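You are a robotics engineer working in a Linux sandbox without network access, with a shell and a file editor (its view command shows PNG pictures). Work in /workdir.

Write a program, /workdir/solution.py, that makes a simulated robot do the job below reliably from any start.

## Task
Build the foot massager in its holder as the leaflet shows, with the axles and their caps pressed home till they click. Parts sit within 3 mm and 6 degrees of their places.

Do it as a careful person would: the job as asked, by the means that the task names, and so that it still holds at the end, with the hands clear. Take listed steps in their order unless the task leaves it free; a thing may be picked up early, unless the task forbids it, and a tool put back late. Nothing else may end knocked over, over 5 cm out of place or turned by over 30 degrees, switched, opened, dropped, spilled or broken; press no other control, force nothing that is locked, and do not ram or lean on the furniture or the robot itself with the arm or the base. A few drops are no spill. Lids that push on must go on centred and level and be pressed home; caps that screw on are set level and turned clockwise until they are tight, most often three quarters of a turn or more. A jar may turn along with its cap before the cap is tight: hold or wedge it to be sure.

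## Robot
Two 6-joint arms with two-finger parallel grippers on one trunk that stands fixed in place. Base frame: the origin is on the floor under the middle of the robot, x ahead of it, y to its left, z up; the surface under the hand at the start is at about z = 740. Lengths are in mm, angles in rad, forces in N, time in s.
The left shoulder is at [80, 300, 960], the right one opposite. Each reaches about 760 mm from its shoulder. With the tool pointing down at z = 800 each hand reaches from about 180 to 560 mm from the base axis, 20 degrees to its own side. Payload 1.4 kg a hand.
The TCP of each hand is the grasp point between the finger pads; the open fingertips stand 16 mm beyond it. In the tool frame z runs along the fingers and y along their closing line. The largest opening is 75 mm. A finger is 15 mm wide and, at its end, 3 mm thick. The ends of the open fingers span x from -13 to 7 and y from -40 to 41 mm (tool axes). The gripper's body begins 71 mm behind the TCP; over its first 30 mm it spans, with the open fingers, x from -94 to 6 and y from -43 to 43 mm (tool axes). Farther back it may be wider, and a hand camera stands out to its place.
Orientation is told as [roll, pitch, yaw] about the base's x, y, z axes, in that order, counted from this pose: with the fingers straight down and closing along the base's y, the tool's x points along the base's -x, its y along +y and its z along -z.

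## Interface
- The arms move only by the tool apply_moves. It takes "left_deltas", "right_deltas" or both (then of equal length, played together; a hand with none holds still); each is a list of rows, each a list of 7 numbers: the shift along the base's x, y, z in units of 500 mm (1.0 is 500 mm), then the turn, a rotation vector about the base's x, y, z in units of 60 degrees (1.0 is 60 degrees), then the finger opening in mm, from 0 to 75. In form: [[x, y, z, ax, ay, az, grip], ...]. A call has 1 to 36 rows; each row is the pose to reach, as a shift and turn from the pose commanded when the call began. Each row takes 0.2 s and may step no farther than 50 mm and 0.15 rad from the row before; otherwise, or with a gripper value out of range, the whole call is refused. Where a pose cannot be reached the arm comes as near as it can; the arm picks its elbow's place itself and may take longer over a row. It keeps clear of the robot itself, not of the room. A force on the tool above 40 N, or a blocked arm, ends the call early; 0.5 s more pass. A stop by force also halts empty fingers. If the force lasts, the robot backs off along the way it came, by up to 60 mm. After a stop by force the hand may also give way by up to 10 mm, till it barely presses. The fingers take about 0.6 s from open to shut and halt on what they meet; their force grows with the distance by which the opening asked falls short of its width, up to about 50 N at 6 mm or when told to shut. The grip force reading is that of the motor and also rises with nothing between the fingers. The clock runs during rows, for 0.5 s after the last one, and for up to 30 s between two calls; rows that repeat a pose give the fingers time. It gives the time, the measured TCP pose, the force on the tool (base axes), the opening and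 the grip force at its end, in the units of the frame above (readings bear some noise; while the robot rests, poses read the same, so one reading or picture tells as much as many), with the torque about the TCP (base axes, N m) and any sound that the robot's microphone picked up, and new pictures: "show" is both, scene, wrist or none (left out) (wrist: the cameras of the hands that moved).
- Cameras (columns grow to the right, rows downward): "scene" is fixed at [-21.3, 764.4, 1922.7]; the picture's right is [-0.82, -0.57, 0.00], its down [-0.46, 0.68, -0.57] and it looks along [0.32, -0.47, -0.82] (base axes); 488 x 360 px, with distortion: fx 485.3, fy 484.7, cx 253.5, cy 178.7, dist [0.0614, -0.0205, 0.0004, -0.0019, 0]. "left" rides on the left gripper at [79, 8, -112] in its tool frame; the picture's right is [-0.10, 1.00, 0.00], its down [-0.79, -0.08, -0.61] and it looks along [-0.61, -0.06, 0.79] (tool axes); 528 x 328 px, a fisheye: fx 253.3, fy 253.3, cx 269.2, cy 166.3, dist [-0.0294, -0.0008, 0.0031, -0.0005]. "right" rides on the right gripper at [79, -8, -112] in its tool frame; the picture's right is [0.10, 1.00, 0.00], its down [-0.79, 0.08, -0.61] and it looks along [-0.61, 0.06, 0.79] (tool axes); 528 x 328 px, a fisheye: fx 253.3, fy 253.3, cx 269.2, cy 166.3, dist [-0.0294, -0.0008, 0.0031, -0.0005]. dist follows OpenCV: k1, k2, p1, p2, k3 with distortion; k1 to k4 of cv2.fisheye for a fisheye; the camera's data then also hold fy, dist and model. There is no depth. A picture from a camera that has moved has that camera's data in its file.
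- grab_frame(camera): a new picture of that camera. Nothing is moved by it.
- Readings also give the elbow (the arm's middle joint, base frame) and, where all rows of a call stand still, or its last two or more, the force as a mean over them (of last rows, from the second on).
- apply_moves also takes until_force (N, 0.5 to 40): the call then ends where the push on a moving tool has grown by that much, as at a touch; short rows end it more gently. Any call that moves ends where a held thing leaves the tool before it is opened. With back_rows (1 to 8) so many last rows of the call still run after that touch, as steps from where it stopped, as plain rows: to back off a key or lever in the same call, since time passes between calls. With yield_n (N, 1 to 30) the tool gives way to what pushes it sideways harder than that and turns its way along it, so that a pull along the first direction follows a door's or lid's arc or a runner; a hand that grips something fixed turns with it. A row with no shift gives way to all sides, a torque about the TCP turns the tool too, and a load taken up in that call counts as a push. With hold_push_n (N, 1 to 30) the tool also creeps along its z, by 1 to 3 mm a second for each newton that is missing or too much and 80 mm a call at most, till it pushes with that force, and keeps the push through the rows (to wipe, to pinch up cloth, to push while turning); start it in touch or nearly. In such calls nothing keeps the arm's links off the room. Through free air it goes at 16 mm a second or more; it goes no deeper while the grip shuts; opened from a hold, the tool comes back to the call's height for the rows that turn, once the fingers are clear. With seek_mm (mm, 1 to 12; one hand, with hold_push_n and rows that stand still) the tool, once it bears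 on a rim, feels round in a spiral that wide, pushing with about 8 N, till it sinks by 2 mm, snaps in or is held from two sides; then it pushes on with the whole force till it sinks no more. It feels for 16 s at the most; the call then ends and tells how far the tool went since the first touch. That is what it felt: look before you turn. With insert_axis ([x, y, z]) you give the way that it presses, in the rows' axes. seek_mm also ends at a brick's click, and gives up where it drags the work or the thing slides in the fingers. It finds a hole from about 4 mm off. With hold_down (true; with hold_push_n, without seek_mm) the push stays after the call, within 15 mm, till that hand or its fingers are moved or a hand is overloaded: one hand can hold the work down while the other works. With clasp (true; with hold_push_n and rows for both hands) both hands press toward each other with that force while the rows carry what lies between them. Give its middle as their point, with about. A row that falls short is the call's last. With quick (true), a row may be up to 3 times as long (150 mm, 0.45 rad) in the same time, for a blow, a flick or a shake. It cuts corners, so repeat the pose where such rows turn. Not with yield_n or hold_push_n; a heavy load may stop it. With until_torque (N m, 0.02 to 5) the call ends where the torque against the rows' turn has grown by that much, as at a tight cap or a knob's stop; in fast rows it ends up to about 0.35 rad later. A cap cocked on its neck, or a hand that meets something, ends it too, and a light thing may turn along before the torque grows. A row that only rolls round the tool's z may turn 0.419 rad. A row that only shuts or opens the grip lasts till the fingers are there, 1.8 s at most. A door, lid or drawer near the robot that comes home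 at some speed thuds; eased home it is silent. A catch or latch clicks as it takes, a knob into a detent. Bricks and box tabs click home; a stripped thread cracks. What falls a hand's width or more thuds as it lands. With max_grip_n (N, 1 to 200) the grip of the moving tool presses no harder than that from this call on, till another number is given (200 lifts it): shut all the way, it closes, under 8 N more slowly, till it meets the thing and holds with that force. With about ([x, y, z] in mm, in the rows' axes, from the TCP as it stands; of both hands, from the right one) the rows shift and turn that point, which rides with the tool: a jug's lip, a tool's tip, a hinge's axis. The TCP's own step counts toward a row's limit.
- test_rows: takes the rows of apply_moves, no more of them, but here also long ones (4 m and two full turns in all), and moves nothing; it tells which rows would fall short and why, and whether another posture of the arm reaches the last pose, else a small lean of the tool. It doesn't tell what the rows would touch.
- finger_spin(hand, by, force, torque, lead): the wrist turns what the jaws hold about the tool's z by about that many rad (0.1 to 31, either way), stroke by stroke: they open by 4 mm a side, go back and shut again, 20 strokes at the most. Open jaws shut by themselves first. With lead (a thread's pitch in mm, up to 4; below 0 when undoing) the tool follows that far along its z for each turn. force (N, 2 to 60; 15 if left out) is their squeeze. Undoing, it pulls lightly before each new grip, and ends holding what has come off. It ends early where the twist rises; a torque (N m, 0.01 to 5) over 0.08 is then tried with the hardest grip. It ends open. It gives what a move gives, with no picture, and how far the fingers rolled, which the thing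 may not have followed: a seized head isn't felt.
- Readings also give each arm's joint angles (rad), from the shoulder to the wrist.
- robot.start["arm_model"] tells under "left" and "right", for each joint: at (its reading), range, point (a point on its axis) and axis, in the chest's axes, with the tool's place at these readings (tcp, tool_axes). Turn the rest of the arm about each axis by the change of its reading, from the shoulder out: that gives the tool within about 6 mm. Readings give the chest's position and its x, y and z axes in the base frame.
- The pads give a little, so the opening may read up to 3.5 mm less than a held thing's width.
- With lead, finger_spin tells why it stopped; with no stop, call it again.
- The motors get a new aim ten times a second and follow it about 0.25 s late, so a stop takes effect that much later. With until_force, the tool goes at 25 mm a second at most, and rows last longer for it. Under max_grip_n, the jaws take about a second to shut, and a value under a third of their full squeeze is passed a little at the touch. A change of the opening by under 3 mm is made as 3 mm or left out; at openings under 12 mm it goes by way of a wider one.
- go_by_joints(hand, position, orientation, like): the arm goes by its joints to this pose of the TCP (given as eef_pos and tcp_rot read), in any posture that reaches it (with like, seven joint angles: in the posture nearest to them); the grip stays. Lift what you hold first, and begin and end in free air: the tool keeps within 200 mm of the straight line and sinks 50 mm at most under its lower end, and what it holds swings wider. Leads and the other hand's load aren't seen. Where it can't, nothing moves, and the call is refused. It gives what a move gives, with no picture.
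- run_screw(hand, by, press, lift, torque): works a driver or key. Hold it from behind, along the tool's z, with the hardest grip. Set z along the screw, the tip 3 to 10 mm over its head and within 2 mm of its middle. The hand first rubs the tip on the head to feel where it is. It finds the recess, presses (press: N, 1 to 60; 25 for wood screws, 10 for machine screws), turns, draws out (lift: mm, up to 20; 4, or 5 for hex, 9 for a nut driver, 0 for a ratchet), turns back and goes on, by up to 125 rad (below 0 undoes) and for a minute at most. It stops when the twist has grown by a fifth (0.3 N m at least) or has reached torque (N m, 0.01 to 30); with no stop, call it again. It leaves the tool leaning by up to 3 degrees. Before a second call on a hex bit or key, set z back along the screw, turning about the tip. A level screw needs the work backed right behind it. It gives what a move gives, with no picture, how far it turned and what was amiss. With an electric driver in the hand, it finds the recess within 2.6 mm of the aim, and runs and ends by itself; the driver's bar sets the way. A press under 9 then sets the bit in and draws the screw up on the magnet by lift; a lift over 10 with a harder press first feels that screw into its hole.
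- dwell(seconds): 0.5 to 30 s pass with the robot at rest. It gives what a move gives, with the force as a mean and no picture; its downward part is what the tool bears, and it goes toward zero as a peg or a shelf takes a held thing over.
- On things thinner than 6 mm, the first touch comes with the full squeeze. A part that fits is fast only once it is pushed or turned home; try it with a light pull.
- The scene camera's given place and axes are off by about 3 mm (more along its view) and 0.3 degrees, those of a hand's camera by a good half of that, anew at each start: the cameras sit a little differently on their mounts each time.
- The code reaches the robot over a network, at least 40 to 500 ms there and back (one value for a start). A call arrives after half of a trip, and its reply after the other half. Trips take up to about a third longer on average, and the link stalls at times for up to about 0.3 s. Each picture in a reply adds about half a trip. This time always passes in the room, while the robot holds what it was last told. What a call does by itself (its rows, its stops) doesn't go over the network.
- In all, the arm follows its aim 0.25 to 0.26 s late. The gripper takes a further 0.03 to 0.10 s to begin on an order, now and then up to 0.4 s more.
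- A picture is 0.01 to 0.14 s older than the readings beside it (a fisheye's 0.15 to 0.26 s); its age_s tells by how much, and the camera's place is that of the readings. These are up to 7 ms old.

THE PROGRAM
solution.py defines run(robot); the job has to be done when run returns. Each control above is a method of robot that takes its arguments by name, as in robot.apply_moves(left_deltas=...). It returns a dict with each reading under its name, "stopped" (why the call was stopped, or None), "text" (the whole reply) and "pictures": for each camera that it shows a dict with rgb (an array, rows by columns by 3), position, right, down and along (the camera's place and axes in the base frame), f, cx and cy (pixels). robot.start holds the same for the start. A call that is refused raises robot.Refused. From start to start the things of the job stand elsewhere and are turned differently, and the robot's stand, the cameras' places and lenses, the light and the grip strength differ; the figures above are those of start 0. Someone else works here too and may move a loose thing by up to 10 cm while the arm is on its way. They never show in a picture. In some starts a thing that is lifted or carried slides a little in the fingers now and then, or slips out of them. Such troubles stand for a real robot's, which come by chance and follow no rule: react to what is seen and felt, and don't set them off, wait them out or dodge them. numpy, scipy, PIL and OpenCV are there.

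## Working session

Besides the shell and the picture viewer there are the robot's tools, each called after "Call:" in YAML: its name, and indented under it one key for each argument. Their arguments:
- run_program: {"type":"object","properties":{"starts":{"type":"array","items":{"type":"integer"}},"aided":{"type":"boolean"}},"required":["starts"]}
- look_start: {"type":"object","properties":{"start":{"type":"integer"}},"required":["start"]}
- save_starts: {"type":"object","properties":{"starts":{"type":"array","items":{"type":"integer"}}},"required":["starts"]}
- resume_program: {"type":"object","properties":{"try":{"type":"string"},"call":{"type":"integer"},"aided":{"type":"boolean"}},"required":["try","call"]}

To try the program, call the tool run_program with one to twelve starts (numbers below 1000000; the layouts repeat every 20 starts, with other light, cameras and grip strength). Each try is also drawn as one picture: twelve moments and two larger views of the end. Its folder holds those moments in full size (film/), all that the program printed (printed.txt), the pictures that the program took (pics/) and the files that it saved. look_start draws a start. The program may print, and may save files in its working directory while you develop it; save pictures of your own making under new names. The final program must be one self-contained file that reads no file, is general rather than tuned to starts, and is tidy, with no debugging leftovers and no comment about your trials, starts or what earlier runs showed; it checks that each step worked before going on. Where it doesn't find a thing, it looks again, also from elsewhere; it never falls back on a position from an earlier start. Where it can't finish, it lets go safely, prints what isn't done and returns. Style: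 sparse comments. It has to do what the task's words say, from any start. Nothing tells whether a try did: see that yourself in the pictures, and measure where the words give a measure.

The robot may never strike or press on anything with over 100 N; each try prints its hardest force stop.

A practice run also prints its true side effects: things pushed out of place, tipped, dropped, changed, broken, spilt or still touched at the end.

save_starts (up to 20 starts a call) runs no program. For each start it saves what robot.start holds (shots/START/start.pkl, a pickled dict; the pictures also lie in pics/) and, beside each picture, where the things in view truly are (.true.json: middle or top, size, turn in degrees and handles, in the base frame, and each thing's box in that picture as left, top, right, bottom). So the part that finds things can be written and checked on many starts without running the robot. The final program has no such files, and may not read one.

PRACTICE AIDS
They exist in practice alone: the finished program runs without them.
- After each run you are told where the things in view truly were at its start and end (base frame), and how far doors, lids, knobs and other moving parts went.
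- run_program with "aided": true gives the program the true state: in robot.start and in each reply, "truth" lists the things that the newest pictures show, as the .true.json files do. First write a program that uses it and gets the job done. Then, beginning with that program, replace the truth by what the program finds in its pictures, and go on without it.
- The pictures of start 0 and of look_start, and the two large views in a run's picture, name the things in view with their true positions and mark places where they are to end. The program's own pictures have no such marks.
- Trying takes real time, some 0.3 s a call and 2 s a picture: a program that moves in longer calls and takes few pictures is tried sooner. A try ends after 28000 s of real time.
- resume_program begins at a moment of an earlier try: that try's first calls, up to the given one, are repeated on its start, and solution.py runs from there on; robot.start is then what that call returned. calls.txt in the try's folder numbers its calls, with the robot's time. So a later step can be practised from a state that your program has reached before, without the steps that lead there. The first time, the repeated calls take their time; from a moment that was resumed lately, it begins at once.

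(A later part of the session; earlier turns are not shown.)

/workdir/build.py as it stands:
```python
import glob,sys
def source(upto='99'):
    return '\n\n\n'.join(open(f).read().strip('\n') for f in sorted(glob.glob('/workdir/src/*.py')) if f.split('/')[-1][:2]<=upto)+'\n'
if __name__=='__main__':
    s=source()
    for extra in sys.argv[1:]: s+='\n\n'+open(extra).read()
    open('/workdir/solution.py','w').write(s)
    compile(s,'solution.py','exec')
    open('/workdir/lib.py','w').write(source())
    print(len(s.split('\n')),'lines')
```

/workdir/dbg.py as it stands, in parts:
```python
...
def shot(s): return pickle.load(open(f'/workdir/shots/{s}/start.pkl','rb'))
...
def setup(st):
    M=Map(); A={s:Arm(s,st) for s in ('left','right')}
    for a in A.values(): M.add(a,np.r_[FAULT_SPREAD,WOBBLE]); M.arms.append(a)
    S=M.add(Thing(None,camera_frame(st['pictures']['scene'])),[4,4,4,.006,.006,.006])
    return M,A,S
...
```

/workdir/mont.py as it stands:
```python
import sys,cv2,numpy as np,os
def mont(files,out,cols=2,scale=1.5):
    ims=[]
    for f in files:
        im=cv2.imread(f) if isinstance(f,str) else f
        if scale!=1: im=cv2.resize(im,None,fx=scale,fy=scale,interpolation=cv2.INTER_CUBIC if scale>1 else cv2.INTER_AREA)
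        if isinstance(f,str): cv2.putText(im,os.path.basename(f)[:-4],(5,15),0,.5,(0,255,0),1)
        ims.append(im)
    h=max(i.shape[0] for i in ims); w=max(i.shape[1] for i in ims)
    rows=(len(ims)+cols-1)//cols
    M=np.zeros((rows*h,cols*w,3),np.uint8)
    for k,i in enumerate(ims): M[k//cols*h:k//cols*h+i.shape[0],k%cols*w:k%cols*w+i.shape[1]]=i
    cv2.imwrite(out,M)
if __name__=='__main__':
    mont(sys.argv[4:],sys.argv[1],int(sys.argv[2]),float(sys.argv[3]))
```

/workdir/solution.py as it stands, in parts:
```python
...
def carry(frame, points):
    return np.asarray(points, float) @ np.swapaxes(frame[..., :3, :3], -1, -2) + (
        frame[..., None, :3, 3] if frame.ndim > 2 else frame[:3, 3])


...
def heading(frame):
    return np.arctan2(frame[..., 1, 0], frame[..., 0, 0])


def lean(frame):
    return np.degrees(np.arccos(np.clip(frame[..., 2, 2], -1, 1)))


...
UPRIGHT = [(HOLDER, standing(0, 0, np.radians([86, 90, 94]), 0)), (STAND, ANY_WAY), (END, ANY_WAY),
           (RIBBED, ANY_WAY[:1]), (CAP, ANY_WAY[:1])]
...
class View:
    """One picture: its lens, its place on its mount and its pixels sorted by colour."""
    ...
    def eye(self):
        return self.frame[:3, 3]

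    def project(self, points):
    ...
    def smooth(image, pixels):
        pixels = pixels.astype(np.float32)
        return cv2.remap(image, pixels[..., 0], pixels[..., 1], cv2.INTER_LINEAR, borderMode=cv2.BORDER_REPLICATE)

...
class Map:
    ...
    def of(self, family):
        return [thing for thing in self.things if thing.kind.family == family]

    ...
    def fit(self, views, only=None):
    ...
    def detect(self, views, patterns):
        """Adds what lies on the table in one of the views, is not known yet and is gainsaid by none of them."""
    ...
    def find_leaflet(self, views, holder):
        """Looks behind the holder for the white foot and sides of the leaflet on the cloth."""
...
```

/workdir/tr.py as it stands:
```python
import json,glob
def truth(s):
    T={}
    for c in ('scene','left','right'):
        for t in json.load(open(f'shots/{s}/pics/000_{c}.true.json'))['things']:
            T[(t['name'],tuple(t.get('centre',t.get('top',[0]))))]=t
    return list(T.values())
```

Call:
run_program:
  starts: [2,0]

```text
start 2: the program crashed; ended at 53 s after 26 calls; force stops 0; side effects: none; picture: runs/006_start2/film.png
truly, at the start (base frame, mm): ribbed roller middle [277.0, 190.0, 761.0], turned 111.0 degrees; knobbed roller middle [214.0, -158.0, 761.0], turned -95.0 degrees; ribbed roller middle [509.0, -26.0, 761.0], turned -156.0 degrees; knobbed roller middle [317.0, -273.0, 761.0], turned -161.0 degrees; ribbed roller middle [323.0, 265.0, 761.0], turned -100.0 degrees; knobbed roller middle [291.0, -122.0, 761.0], turned -23.0 degrees; middle rail middle [242.0, -3.0, 747.0], turned -91.0 degrees; knobbed roller middle [393.0, -406.0, 761.0], turned -62.0 degrees; ribbed roller middle [498.0, 39.0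, 761.0], turned -167.0 degrees; knobbed roller middle [480.0, -89.0, 761.0], turned -10.0 degrees; ribbed roller middle [278.0, -350.0, 761.0], turned -133.0 degrees; knobbed roller middle [353.0, 404.0, 761.0], turned 93.0 degrees; ribbed roller middle [355.0, 207.0, 761.0], turned -2.0 degrees; end board middle [230.0, 378.0, 749.0], turned -90.0 degrees; wooden axle middle [462.0, -192.0, 860.0], turned -85.0 degrees; wooden axle middle [466.0, -240.0, 860.0], turned -85.0 degrees
truly, at the end (base frame, mm): ribbed roller middle [277.0, 190.0, 761.0], turned 111.0 degrees; knobbed roller middle [214.0, -158.0, 761.0], turned -95.0 degrees; ribbed roller middle [509.0, -26.0, 761.0], turned -156.0 degrees; knobbed roller middle [317.0, -273.0, 761.0], turned -161.0 degrees; ribbed roller middle [323.0, 265.0, 761.0], turned -100.0 degrees; knobbed roller middle [291.0, -122.0, 761.0], turned -23.0 degrees; middle rail middle [242.0, -3.0, 747.0], turned -91.0 degrees; knobbed roller middle [393.0, -406.0, 761.0], turned -62.0 degrees; ribbed roller middle [498.0, 39.0, 761.0], turned -167.0 degrees; knobbed roller middle [480.0, -89.0, 761.0], turned -10.0 degrees; ribbed roller middle [278.0, -350.0, 761.0], turned -133.0 degrees; knobbed roller middle [353.0, 404.0, 761.0], turned 93.0 degrees; ribbed roller middle [355.0, 207.0, 761.0], turned -2.0 degrees; end board middle [230.0, 378.0, 749.0], turned -90.0 degrees; wooden axle middle [462.0, -192.0, 860.0], turned -85.0 degrees; wooden axle middle [466.0, -240.0, 860.0], turned -85.0 degrees
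  look #5 scene moved [ 0.  -0.2  4. ] 0.09deg sup 999999999998888999998 +end +hol +mid +axl +axl +axl +axl +rib +kno +kno +rib +cap +cap +kno +kno +rib +kno +rib +rib +rib +rib 2.6s
left miss [ -9.73   0.91  -7.82   4.36 -40.22 -54.37] lag [ 10.13  15.1  -20.82  20.46  14.96  21.77]
  look #7 left moved [1.9 1.1 5.6] 6.16deg sup 99900009999899999099 +cap 1.0s
left miss [ 4.78  6.16  1.05 -3.04  3.59 -0.49] lag [ -5.2    8.94   8.53 -13.58  11.37  22.27]
  look #9 left moved [-1.3  2.  -1.3] 0.68deg sup 990949999089999 0.4s
left miss [-0.39 -1.32 -7.96 -3.74 26.04 42.01] lag [ -4.8  -21.93  16.49  -9.84  -7.9  -12.43]
  look #11 left moved [ 1.5  5.6 -2.5] 0.16deg sup 907 0.2s
left miss [ 0.46 -1.97 -0.56 10.56  7.16  9.64] lag [ -5.27 -20.04  17.05  16.64 -15.06 -22.07]
  look #13 left moved [0.3 2.5 1.9] 0.38deg sup 9090000900800909070907 0.5s
left miss [  3.19  -4.55   6.16  -2.57  -0.9  -16.98] lag [ -8.45 -15.44  10.9  -17.76 -14.16  22.71]
  look #15 left moved [ 0.6  1.8 -0.2] 0.29deg sup 09000009909090700 0.3s
right miss [ -1.19   9.74  15.82   0.79 -26.2  -24.77] lag [ 8.82  6.98  0.14 19.24  7.67  1.17]
  look #17 right moved [3.3 1.5 2.6] 2.73deg sup 999999997099969989909 0.6s
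right miss [  1.52  -2.51  -8.46   2.44 -14.04  -0.48] lag [ -1.92 -22.71 -21.79  16.8   21.71  29.75]
  look #19 right moved [1.  3.2 0.9] 0.91deg sup 9099999909999999 0.5s
right miss [-2.56  0.03 -4.68  2.88  6.03 24.05] lag [  0.63 -22.75  13.43  14.33  15.68   2.32]
  look #21 right moved [-0.2 -0.9 -1.7] 0.80deg sup 99909989 0.2s
right miss [13.21 -2.25 -1.9   3.99  6.62  6.86] lag [-12.58 -20.49  15.34   9.93 -20.86 -28.56]
  look #23 right moved [-0.1  1.1 -0.2] 0.23deg sup 9099989099009094899088 0.3s
right miss [  1.91  -3.96   2.21  -5.95   3.48 -13.36] lag [ -9.91 -16.54  13.12 -21.22 -24.34  15.96]
  look #25 right moved [ 1.1 -0.3  0.2] 0.35deg sup 50999899009900900 0.3s
  look #26 scene moved [0.3 0.1 0.7] 0.04deg sup 9999999978988889999990 0.4s
{'holder': 1, 'stand': 1, 'board': 2, 'roller': 12, 'cap': 3, 'axle': 3}
Traceback (most recent call last):
  File "solution.py", line 1094, in run
    leaf = M.of('leaflet')[0]
           ~~~~~~~~~~~~~~~^^^
IndexError: list index out of range

start 0: the program ran to its end; ended at 150 s after 107 calls; force stops 0; side effects: none; picture: runs/006_start0/film.png
truly, at the start (base frame, mm): ribbed roller middle [486.0, 264.0, 761.0], turned -11.0 degrees; knobbed roller middle [502.0, 104.0, 761.0], turned -90.0 degrees; ribbed roller middle [476.0, 340.0, 761.0], turned -34.0 degrees; knobbed roller middle [539.0, -27.0, 761.0], turned 24.0 degrees; ribbed roller middle [400.0, 318.0, 761.0], turned -130.0 degrees; knobbed roller middle [559.0, 263.0, 761.0], turned 91.0 degrees; middle rail middle [312.0, 171.0, 747.0], turned 74.0 degrees; knobbed roller middle [468.0, -54.0, 761.0], turned 85.0 degrees; ribbed roller middle [502.0, 477.0, 761.0], turned -17.0 degrees; knobbed roller middle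 [243.0, -188.0, 761.0], turned 52.0 degrees; ribbed roller middle [307.0, -154.0, 761.0], turned 75.0 degrees; knobbed roller middle [520.0, 183.0, 761.0], turned 90.0 degrees; ribbed roller middle [544.0, 363.0, 761.0], turned -7.0 degrees; end board middle [329.0, 449.0, 749.0], turned -78.0 degrees; wooden axle middle [394.0, -167.0, 860.0], turned -82.0 degrees; wooden axle middle [401.0, -215.0, 860.0], turned -82.0 degrees
truly, at the end (base frame, mm): ribbed roller middle [486.0, 264.0, 761.0], turned -11.0 degrees; knobbed roller middle [502.0, 104.0, 761.0], turned -90.0 degrees; ribbed roller middle [476.0, 340.0, 761.0], turned -34.0 degrees; knobbed roller middle [539.0, -27.0, 761.0], turned 24.0 degrees; ribbed roller middle [400.0, 318.0, 761.0], turned -130.0 degrees; knobbed roller middle [559.0, 263.0, 761.0], turned 91.0 degrees; middle rail middle [312.0, 171.0, 747.0], turned 74.0 degrees; knobbed roller middle [468.0, -54.0, 761.0], turned 85.0 degrees; ribbed roller middle [502.0, 477.0, 761.0], turned -17.0 degrees; knobbed roller middle [243.0, -188.0, 761.0], turned 52.0 degrees; ribbed roller middle [307.0, -154.0, 761.0], turned 75.0 degrees; knobbed roller middle [520.0, 183.0, 761.0], turned 90.0 degrees; ribbed roller middle [544.0, 363.0, 761.0], turned -7.0 degrees; end board middle [329.0, 449.0, 749.0], turned -78.0 degrees; wooden axle middle [394.0, -167.0, 860.0], turned -82.0 degrees; wooden axle middle [401.0, -215.0, 860.0], turned -82.0 degrees
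l loadsave.cpp:1063 imwrite_ Unsupported depth image for selected encoder is fallbacked to CV_8U.
axle stand [ 406.4 -214.6  740. ] 98.0 0.0 seen 8 shade 0.00
axle [ 412.9 -262.2  747.9] 98.0 0.2 seen 7 shade 0.00
axle [ 406.2 -214.7  748. ] 98.0 0.1 seen 4 shade 0.00
axle [ 399.8 -167.2  748. ] 98.0 0.3 seen 5 shade 0.00
holder [434.  101.3 740. ] 90.1 0.1 seen 8 shade 0.00
knobbed roller [543.7 -25.9 740. ] -2.3 0.0 seen 11 shade -3.30
knobbed roller [472.8 -53.3 740. ] -2.2 0.0 seen 7 shade -2.05
knobbed roller [ 248.  -188.4  740. ] 3.7 0.0 seen 5 shade -1.30
knobbed roller [524.1 185.2 740. ] 0.1 0.0 seen 7 shade -2.10
knobbed roller [562.4 265.2 740. ] 3.8 0.0 seen 7 shade -2.10
ribbed roller [ 312.  -153.5  740. ] 4.8 0.0 seen 6 shade 1.55
knobbed roller [506.1 105.7 740. ] -0.4 0.0 seen 8 shade -2.40
ribbed roller [547.3 365.7 740. ] 0.4 0.0 seen 7 shade 1.95
cap [332.5  52.7 740. ] 2.1 0.0 seen 3 shade 0.00
cap [ 421.4 -347.2  740. ] -2.2 0.0 seen 6 shade 0.00
ribbed roller [504.  479.8 740. ] -6.5 0.0 seen 6 shade 1.60
ribbed roller [478.6 342.5 740. ] 4.1 0.0 seen 6 shade 1.71
ribbed roller [489.3 266.6 740. ] -2.9 0.0 seen 7 shade 2.01
middle rail [315.7 172.3 740. ] 74.5 0.0 seen 5 shade -1.50
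ribbed roller [403.1 320.1 740. ] 0.4 0.0 seen 6 shade 1.70
cap [270.   47.4 740.1] 2.2 0.0 seen 4 shade 0.00
end board [332.  451.3 740. ] 102.1 0.0 seen 6 shade 1.76
leaflet [629.4 111.2 740. ] 6.1 61.6 seen 1 shade 0.00
[  0.87  15.09  -8.12  23.58  17.44 -24.14   0.29   2.16   3.34  -5.25   1.85   2.14   6.18  -2.04  -1.85  -1.3  -20.52   0.01   0.41  11.64  15.05  -2.74  -1.31  -0.35  -1.98  -2.58  -1.82]
[  7.31   5.5   -3.   -14.54   7.61   8.23  -0.2   -1.43   0.33  -0.68   0.98   3.1    0.24  -1.19  -0.86  -0.2  -11.13   0.14  -0.25   7.56  14.78  -2.28  -0.9   -1.15  -2.1   -2.4   -2.39]
0 30.2(7) 7.9(2) 3.3(2) 0.3(4) 0.2(1) -2.0(-0) -2.0(-2) -0.7(-4) -0.5(-7) -2.1(-8) -3.7(-7) -5.3(-5) -0.0(-2) 1.9(-0) 2.4(0) 1.4(2) 0.2(5) 0.9(8)
1 1.9(14) 0.1(17) 6.8(13) -0.4(17) 0.0(9) 0.0(1) -1.8(-6) -0.0(-14) -5.1(-17) -9.1(-15) -6.3(-12) 0.0(-15) -0.0(-7) 1.6(-1) 0.3(7) -0.1(15) 10.2(13) 3.6(17)
2 16.5(19) 8.8(14) 9.8(7) 0.1(10) -0.2(2) -0.7(-5) -0.1(-13) -0.2(-21)
3 0.2(14) -0.0(17) 0.4(20) 0.0(23) -0.0(15) -0.0(7) -0.1(-1) 0.0(-9) -0.1(-17) -0.1(-25) -1.9(-26) -5.5(-24) 0.5(-16) -0.0(-8) 0.0(-0) 0.0(8) 0.0(16) 1.8(22)
4 5.1(15) 0.1(18) -0.3(21) 3.4(21) 0.0(13) -1.7(7) 0.9(-2) -2.4(-8)
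5 6.8(15) 0.4(17) 0.0(20) 5.1(18) -0.3(11) 0.0(3) -1.7(-4) -0.1(-12)
```

```bash
cd /workdir && ls runs/006_start0 | head -30; python3 mont.py v/a.png 2 0.85 runs/006_start0/leaflet.png runs/006_start0/o0{05,07,17}*.jpg
```

```text
calls.txt
film
film.png
leaflet.png
o005_scene.jpg
o007_left.jpg
o009_left.jpg
o011_left.jpg
o013_left.jpg
o015_left.jpg
o017_right.jpg
o019_right.jpg
o021_right.jpg
o023_right.jpg
o025_right.jpg
o026_scene.jpg
o028_left.jpg
pics
printed.txt
solution.py
```

View /workdir/v/a.png

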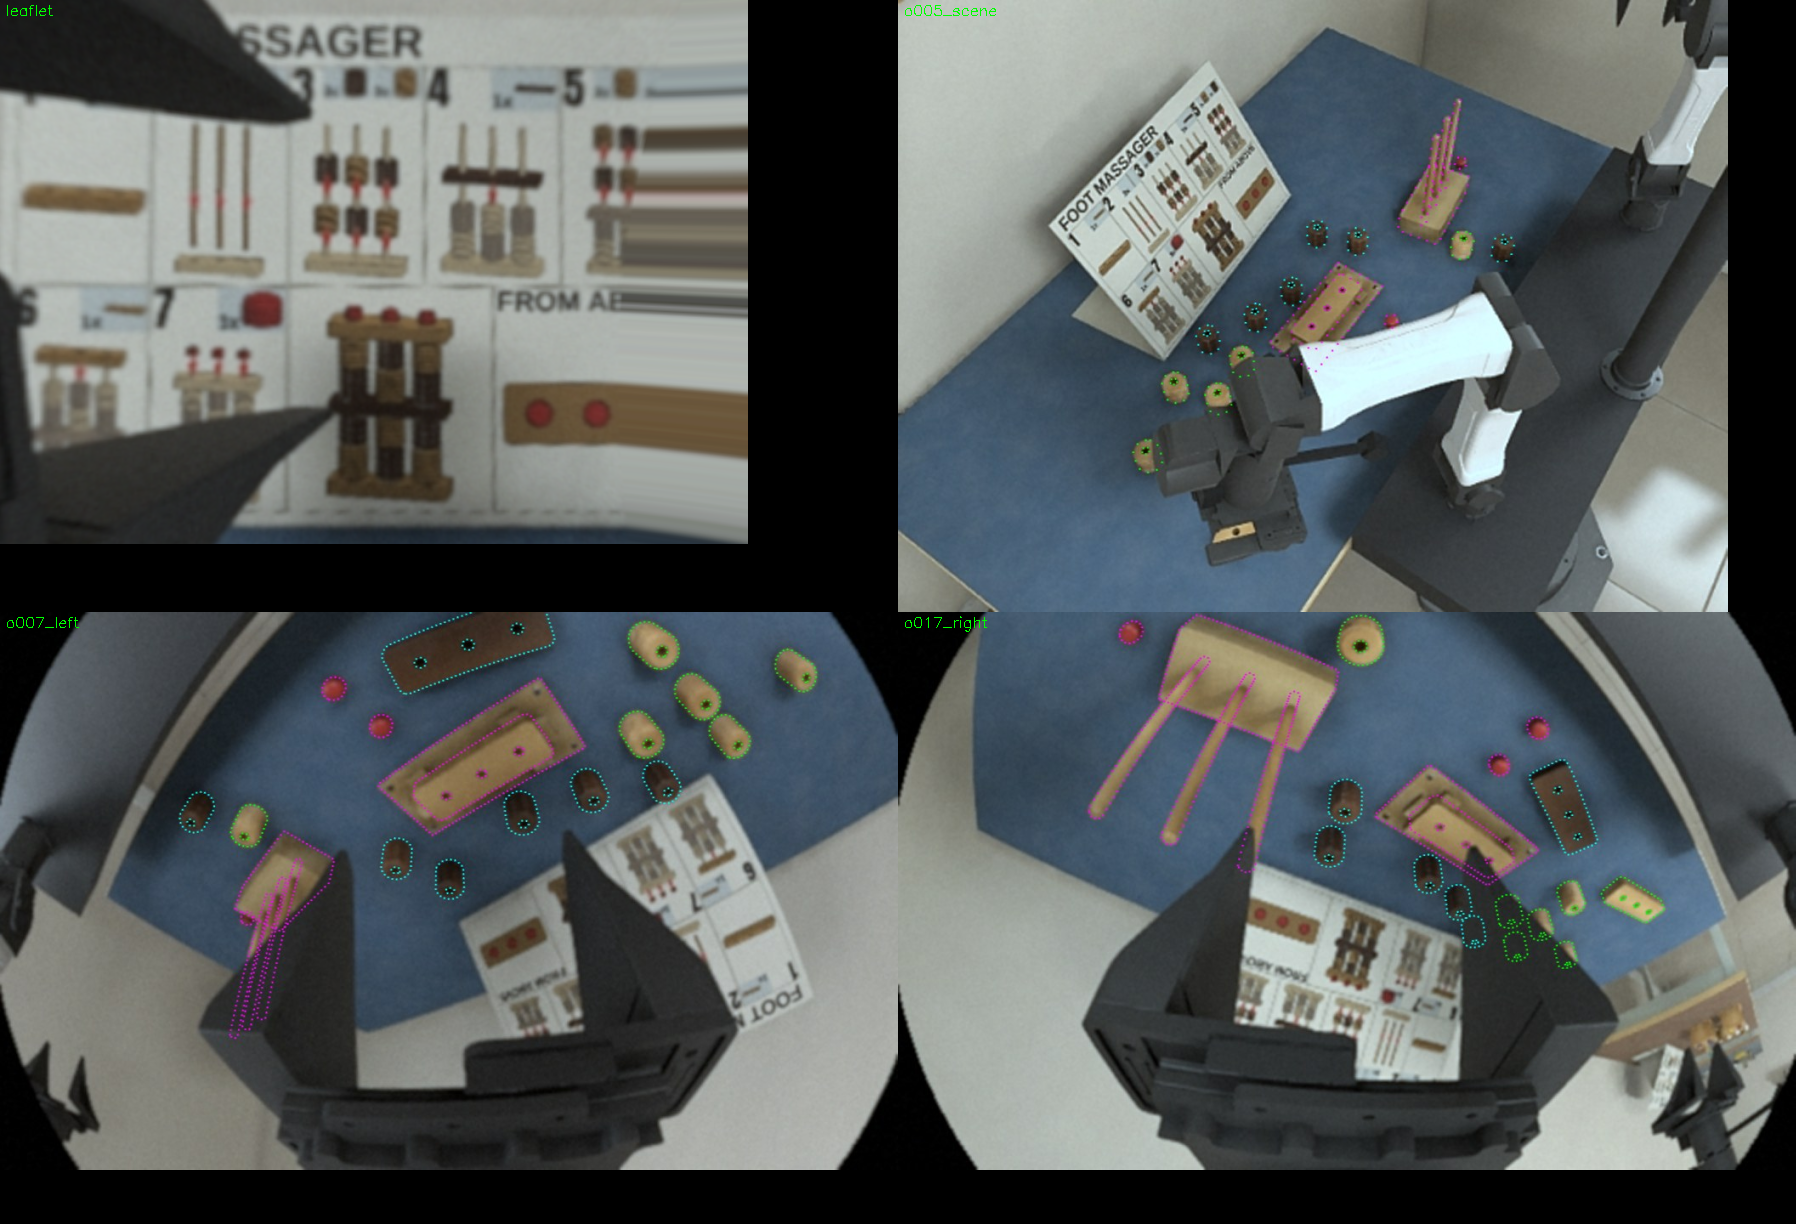

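```bash
cd /workdir && ls src runs
cat > t4.py <<'EOF'
from dbg import *
# rectify the leaflet from the scene picture of every layout
ims=[]
for s in range(20):
    st=shot(s); M,A,S=setup(st)
    v=View(st['pictures']['scene'],S,np.eye(4))
    M.detect([v],UPRIGHT)
    if not M.of('holder'): print(s,'no holder'); continue
    M.find_leaflet([v],M.of('holder')[0]); M.fit([v])
    if not M.of('leaflet'): print(s,'no leaflet'); continue
    leaf=M.of('leaflet')[0]
    print(s,(leaf.place-M.of('holder')[0].place)[:2].round(),np.degrees(heading(leaf.frame)).round(1),lean(leaf.frame).round(1),'sup %.2f'%leaf.support)
    g=np.mgrid[150:-5:-.6,60:-100:-.6]
    P=carry(leaf.frame,np.stack([g[0],g[1],0*g[0]],-1))
    im=np.clip(View.smooth(v.rgb,v.project(P))[...,::-1],0,255).astype(np.uint8)
    cv2.putText(im,str(s),(3,15),0,.5,(0,255,0),1); ims.append(im)
mont(ims,'v/a.png',6,1)
EOF
python3 t4.py
```

```text
runs:
002_start1
003_start2
004_start2
004_start22
005_start2
006_start0
006_start2

src:
10_geometry.py
20_shapes.py
30_camera.py
40_kinematics.py
50_map.py
60_arm.py
70_rig.py
0 no holder
1 [229.  56.] -1.0 60.7 sup 0.36
2 [232.  44.] 2.5 60.9 sup 0.51
3 [218.  72.] -3.7 60.7 sup 0.40
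4 [221.  65.] 5.0 60.7 sup 0.38
5 [229. 123.] 3.8 60.8 sup 0.45
6 [226.  20.] -0.9 61.3 sup 0.57
7 no holder
8 [220. 138.] -3.8 60.6 sup 0.40
9 no leaflet
10 no holder
11 [212.  83.] 2.6 61.2 sup 0.42
12 [219. -19.] 5.3 60.9 sup 0.58
13 no holder
14 [213.  76.] -3.2 61.1 sup 0.56
15 [203. 150.] 3.7 61.3 sup 0.41
16 no leaflet
17 [220. 144.] 1.9 60.7 sup 0.38
18 [212.  79.] -2.8 61.5 sup 0.46
19 [232.  30.] -3.2 60.9 sup 0.37
```

View /workdir/v/a.png

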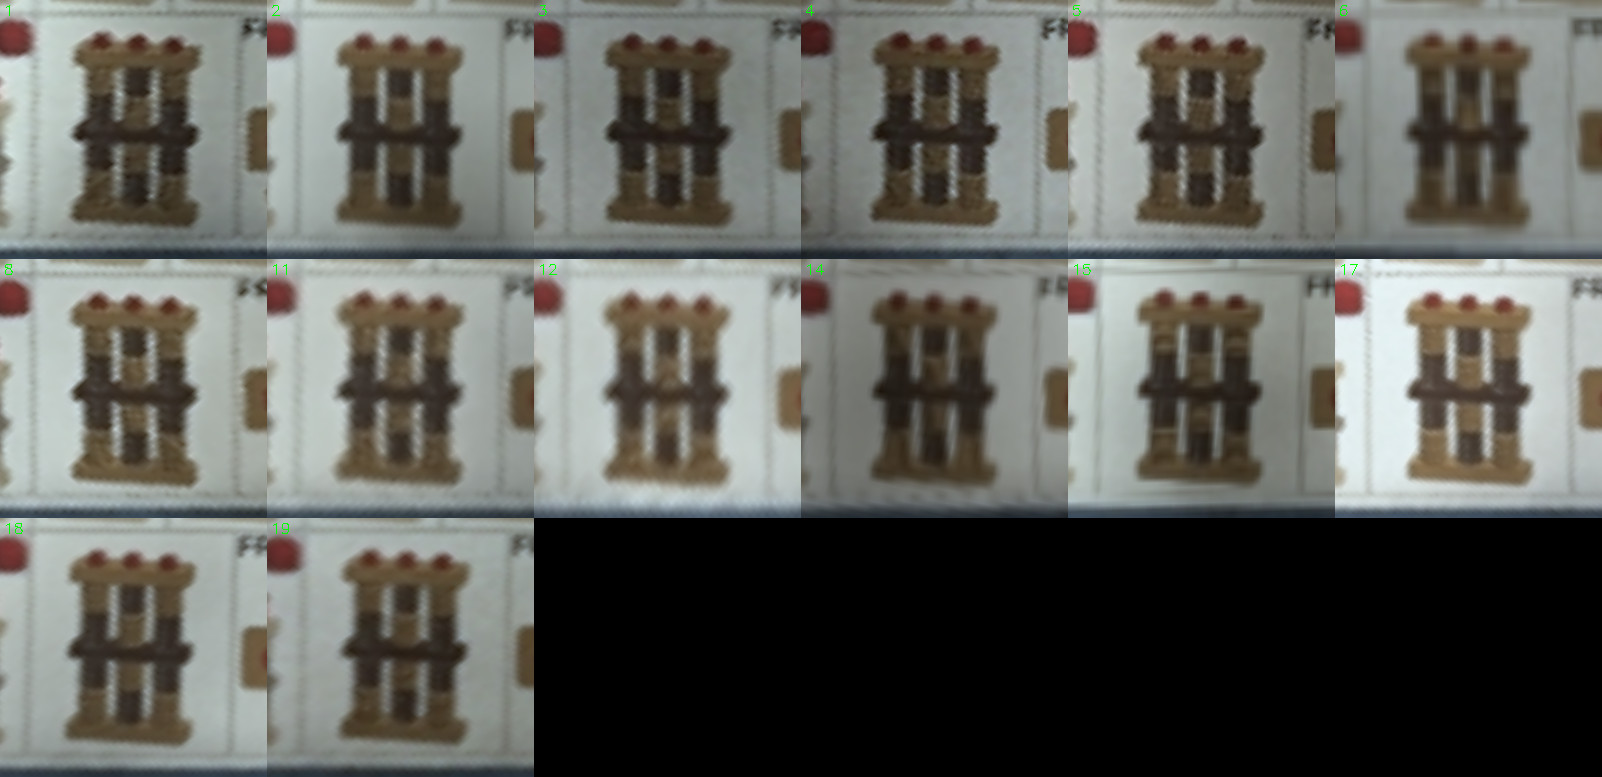

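```bash
cd /workdir && cat > t5.py <<'EOF'
from dbg import *
ims=[]
for s,box in ((7,(120,60,260,200)),(9,(260,20,440,160)),(10,(40,80,230,240)),(13,(40,40,230,200)),(16,(290,50,470,230))):
    im=shot(s)['pictures']['scene']['rgb'][box[1]:box[3],box[0]:box[2],::-1]
    ims.append(cv2.resize(np.clip(im*1.25,0,255).astype(np.uint8),None,fx=3.2,fy=3.2,interpolation=cv2.INTER_CUBIC))
ims.append(shot(9)['pictures']['left']['rgb'][::-1,::-1,::-1].copy())
mont(ims,'v/a.png',3,1)
EOF
python3 t5.py
```

```text
(no output)
```

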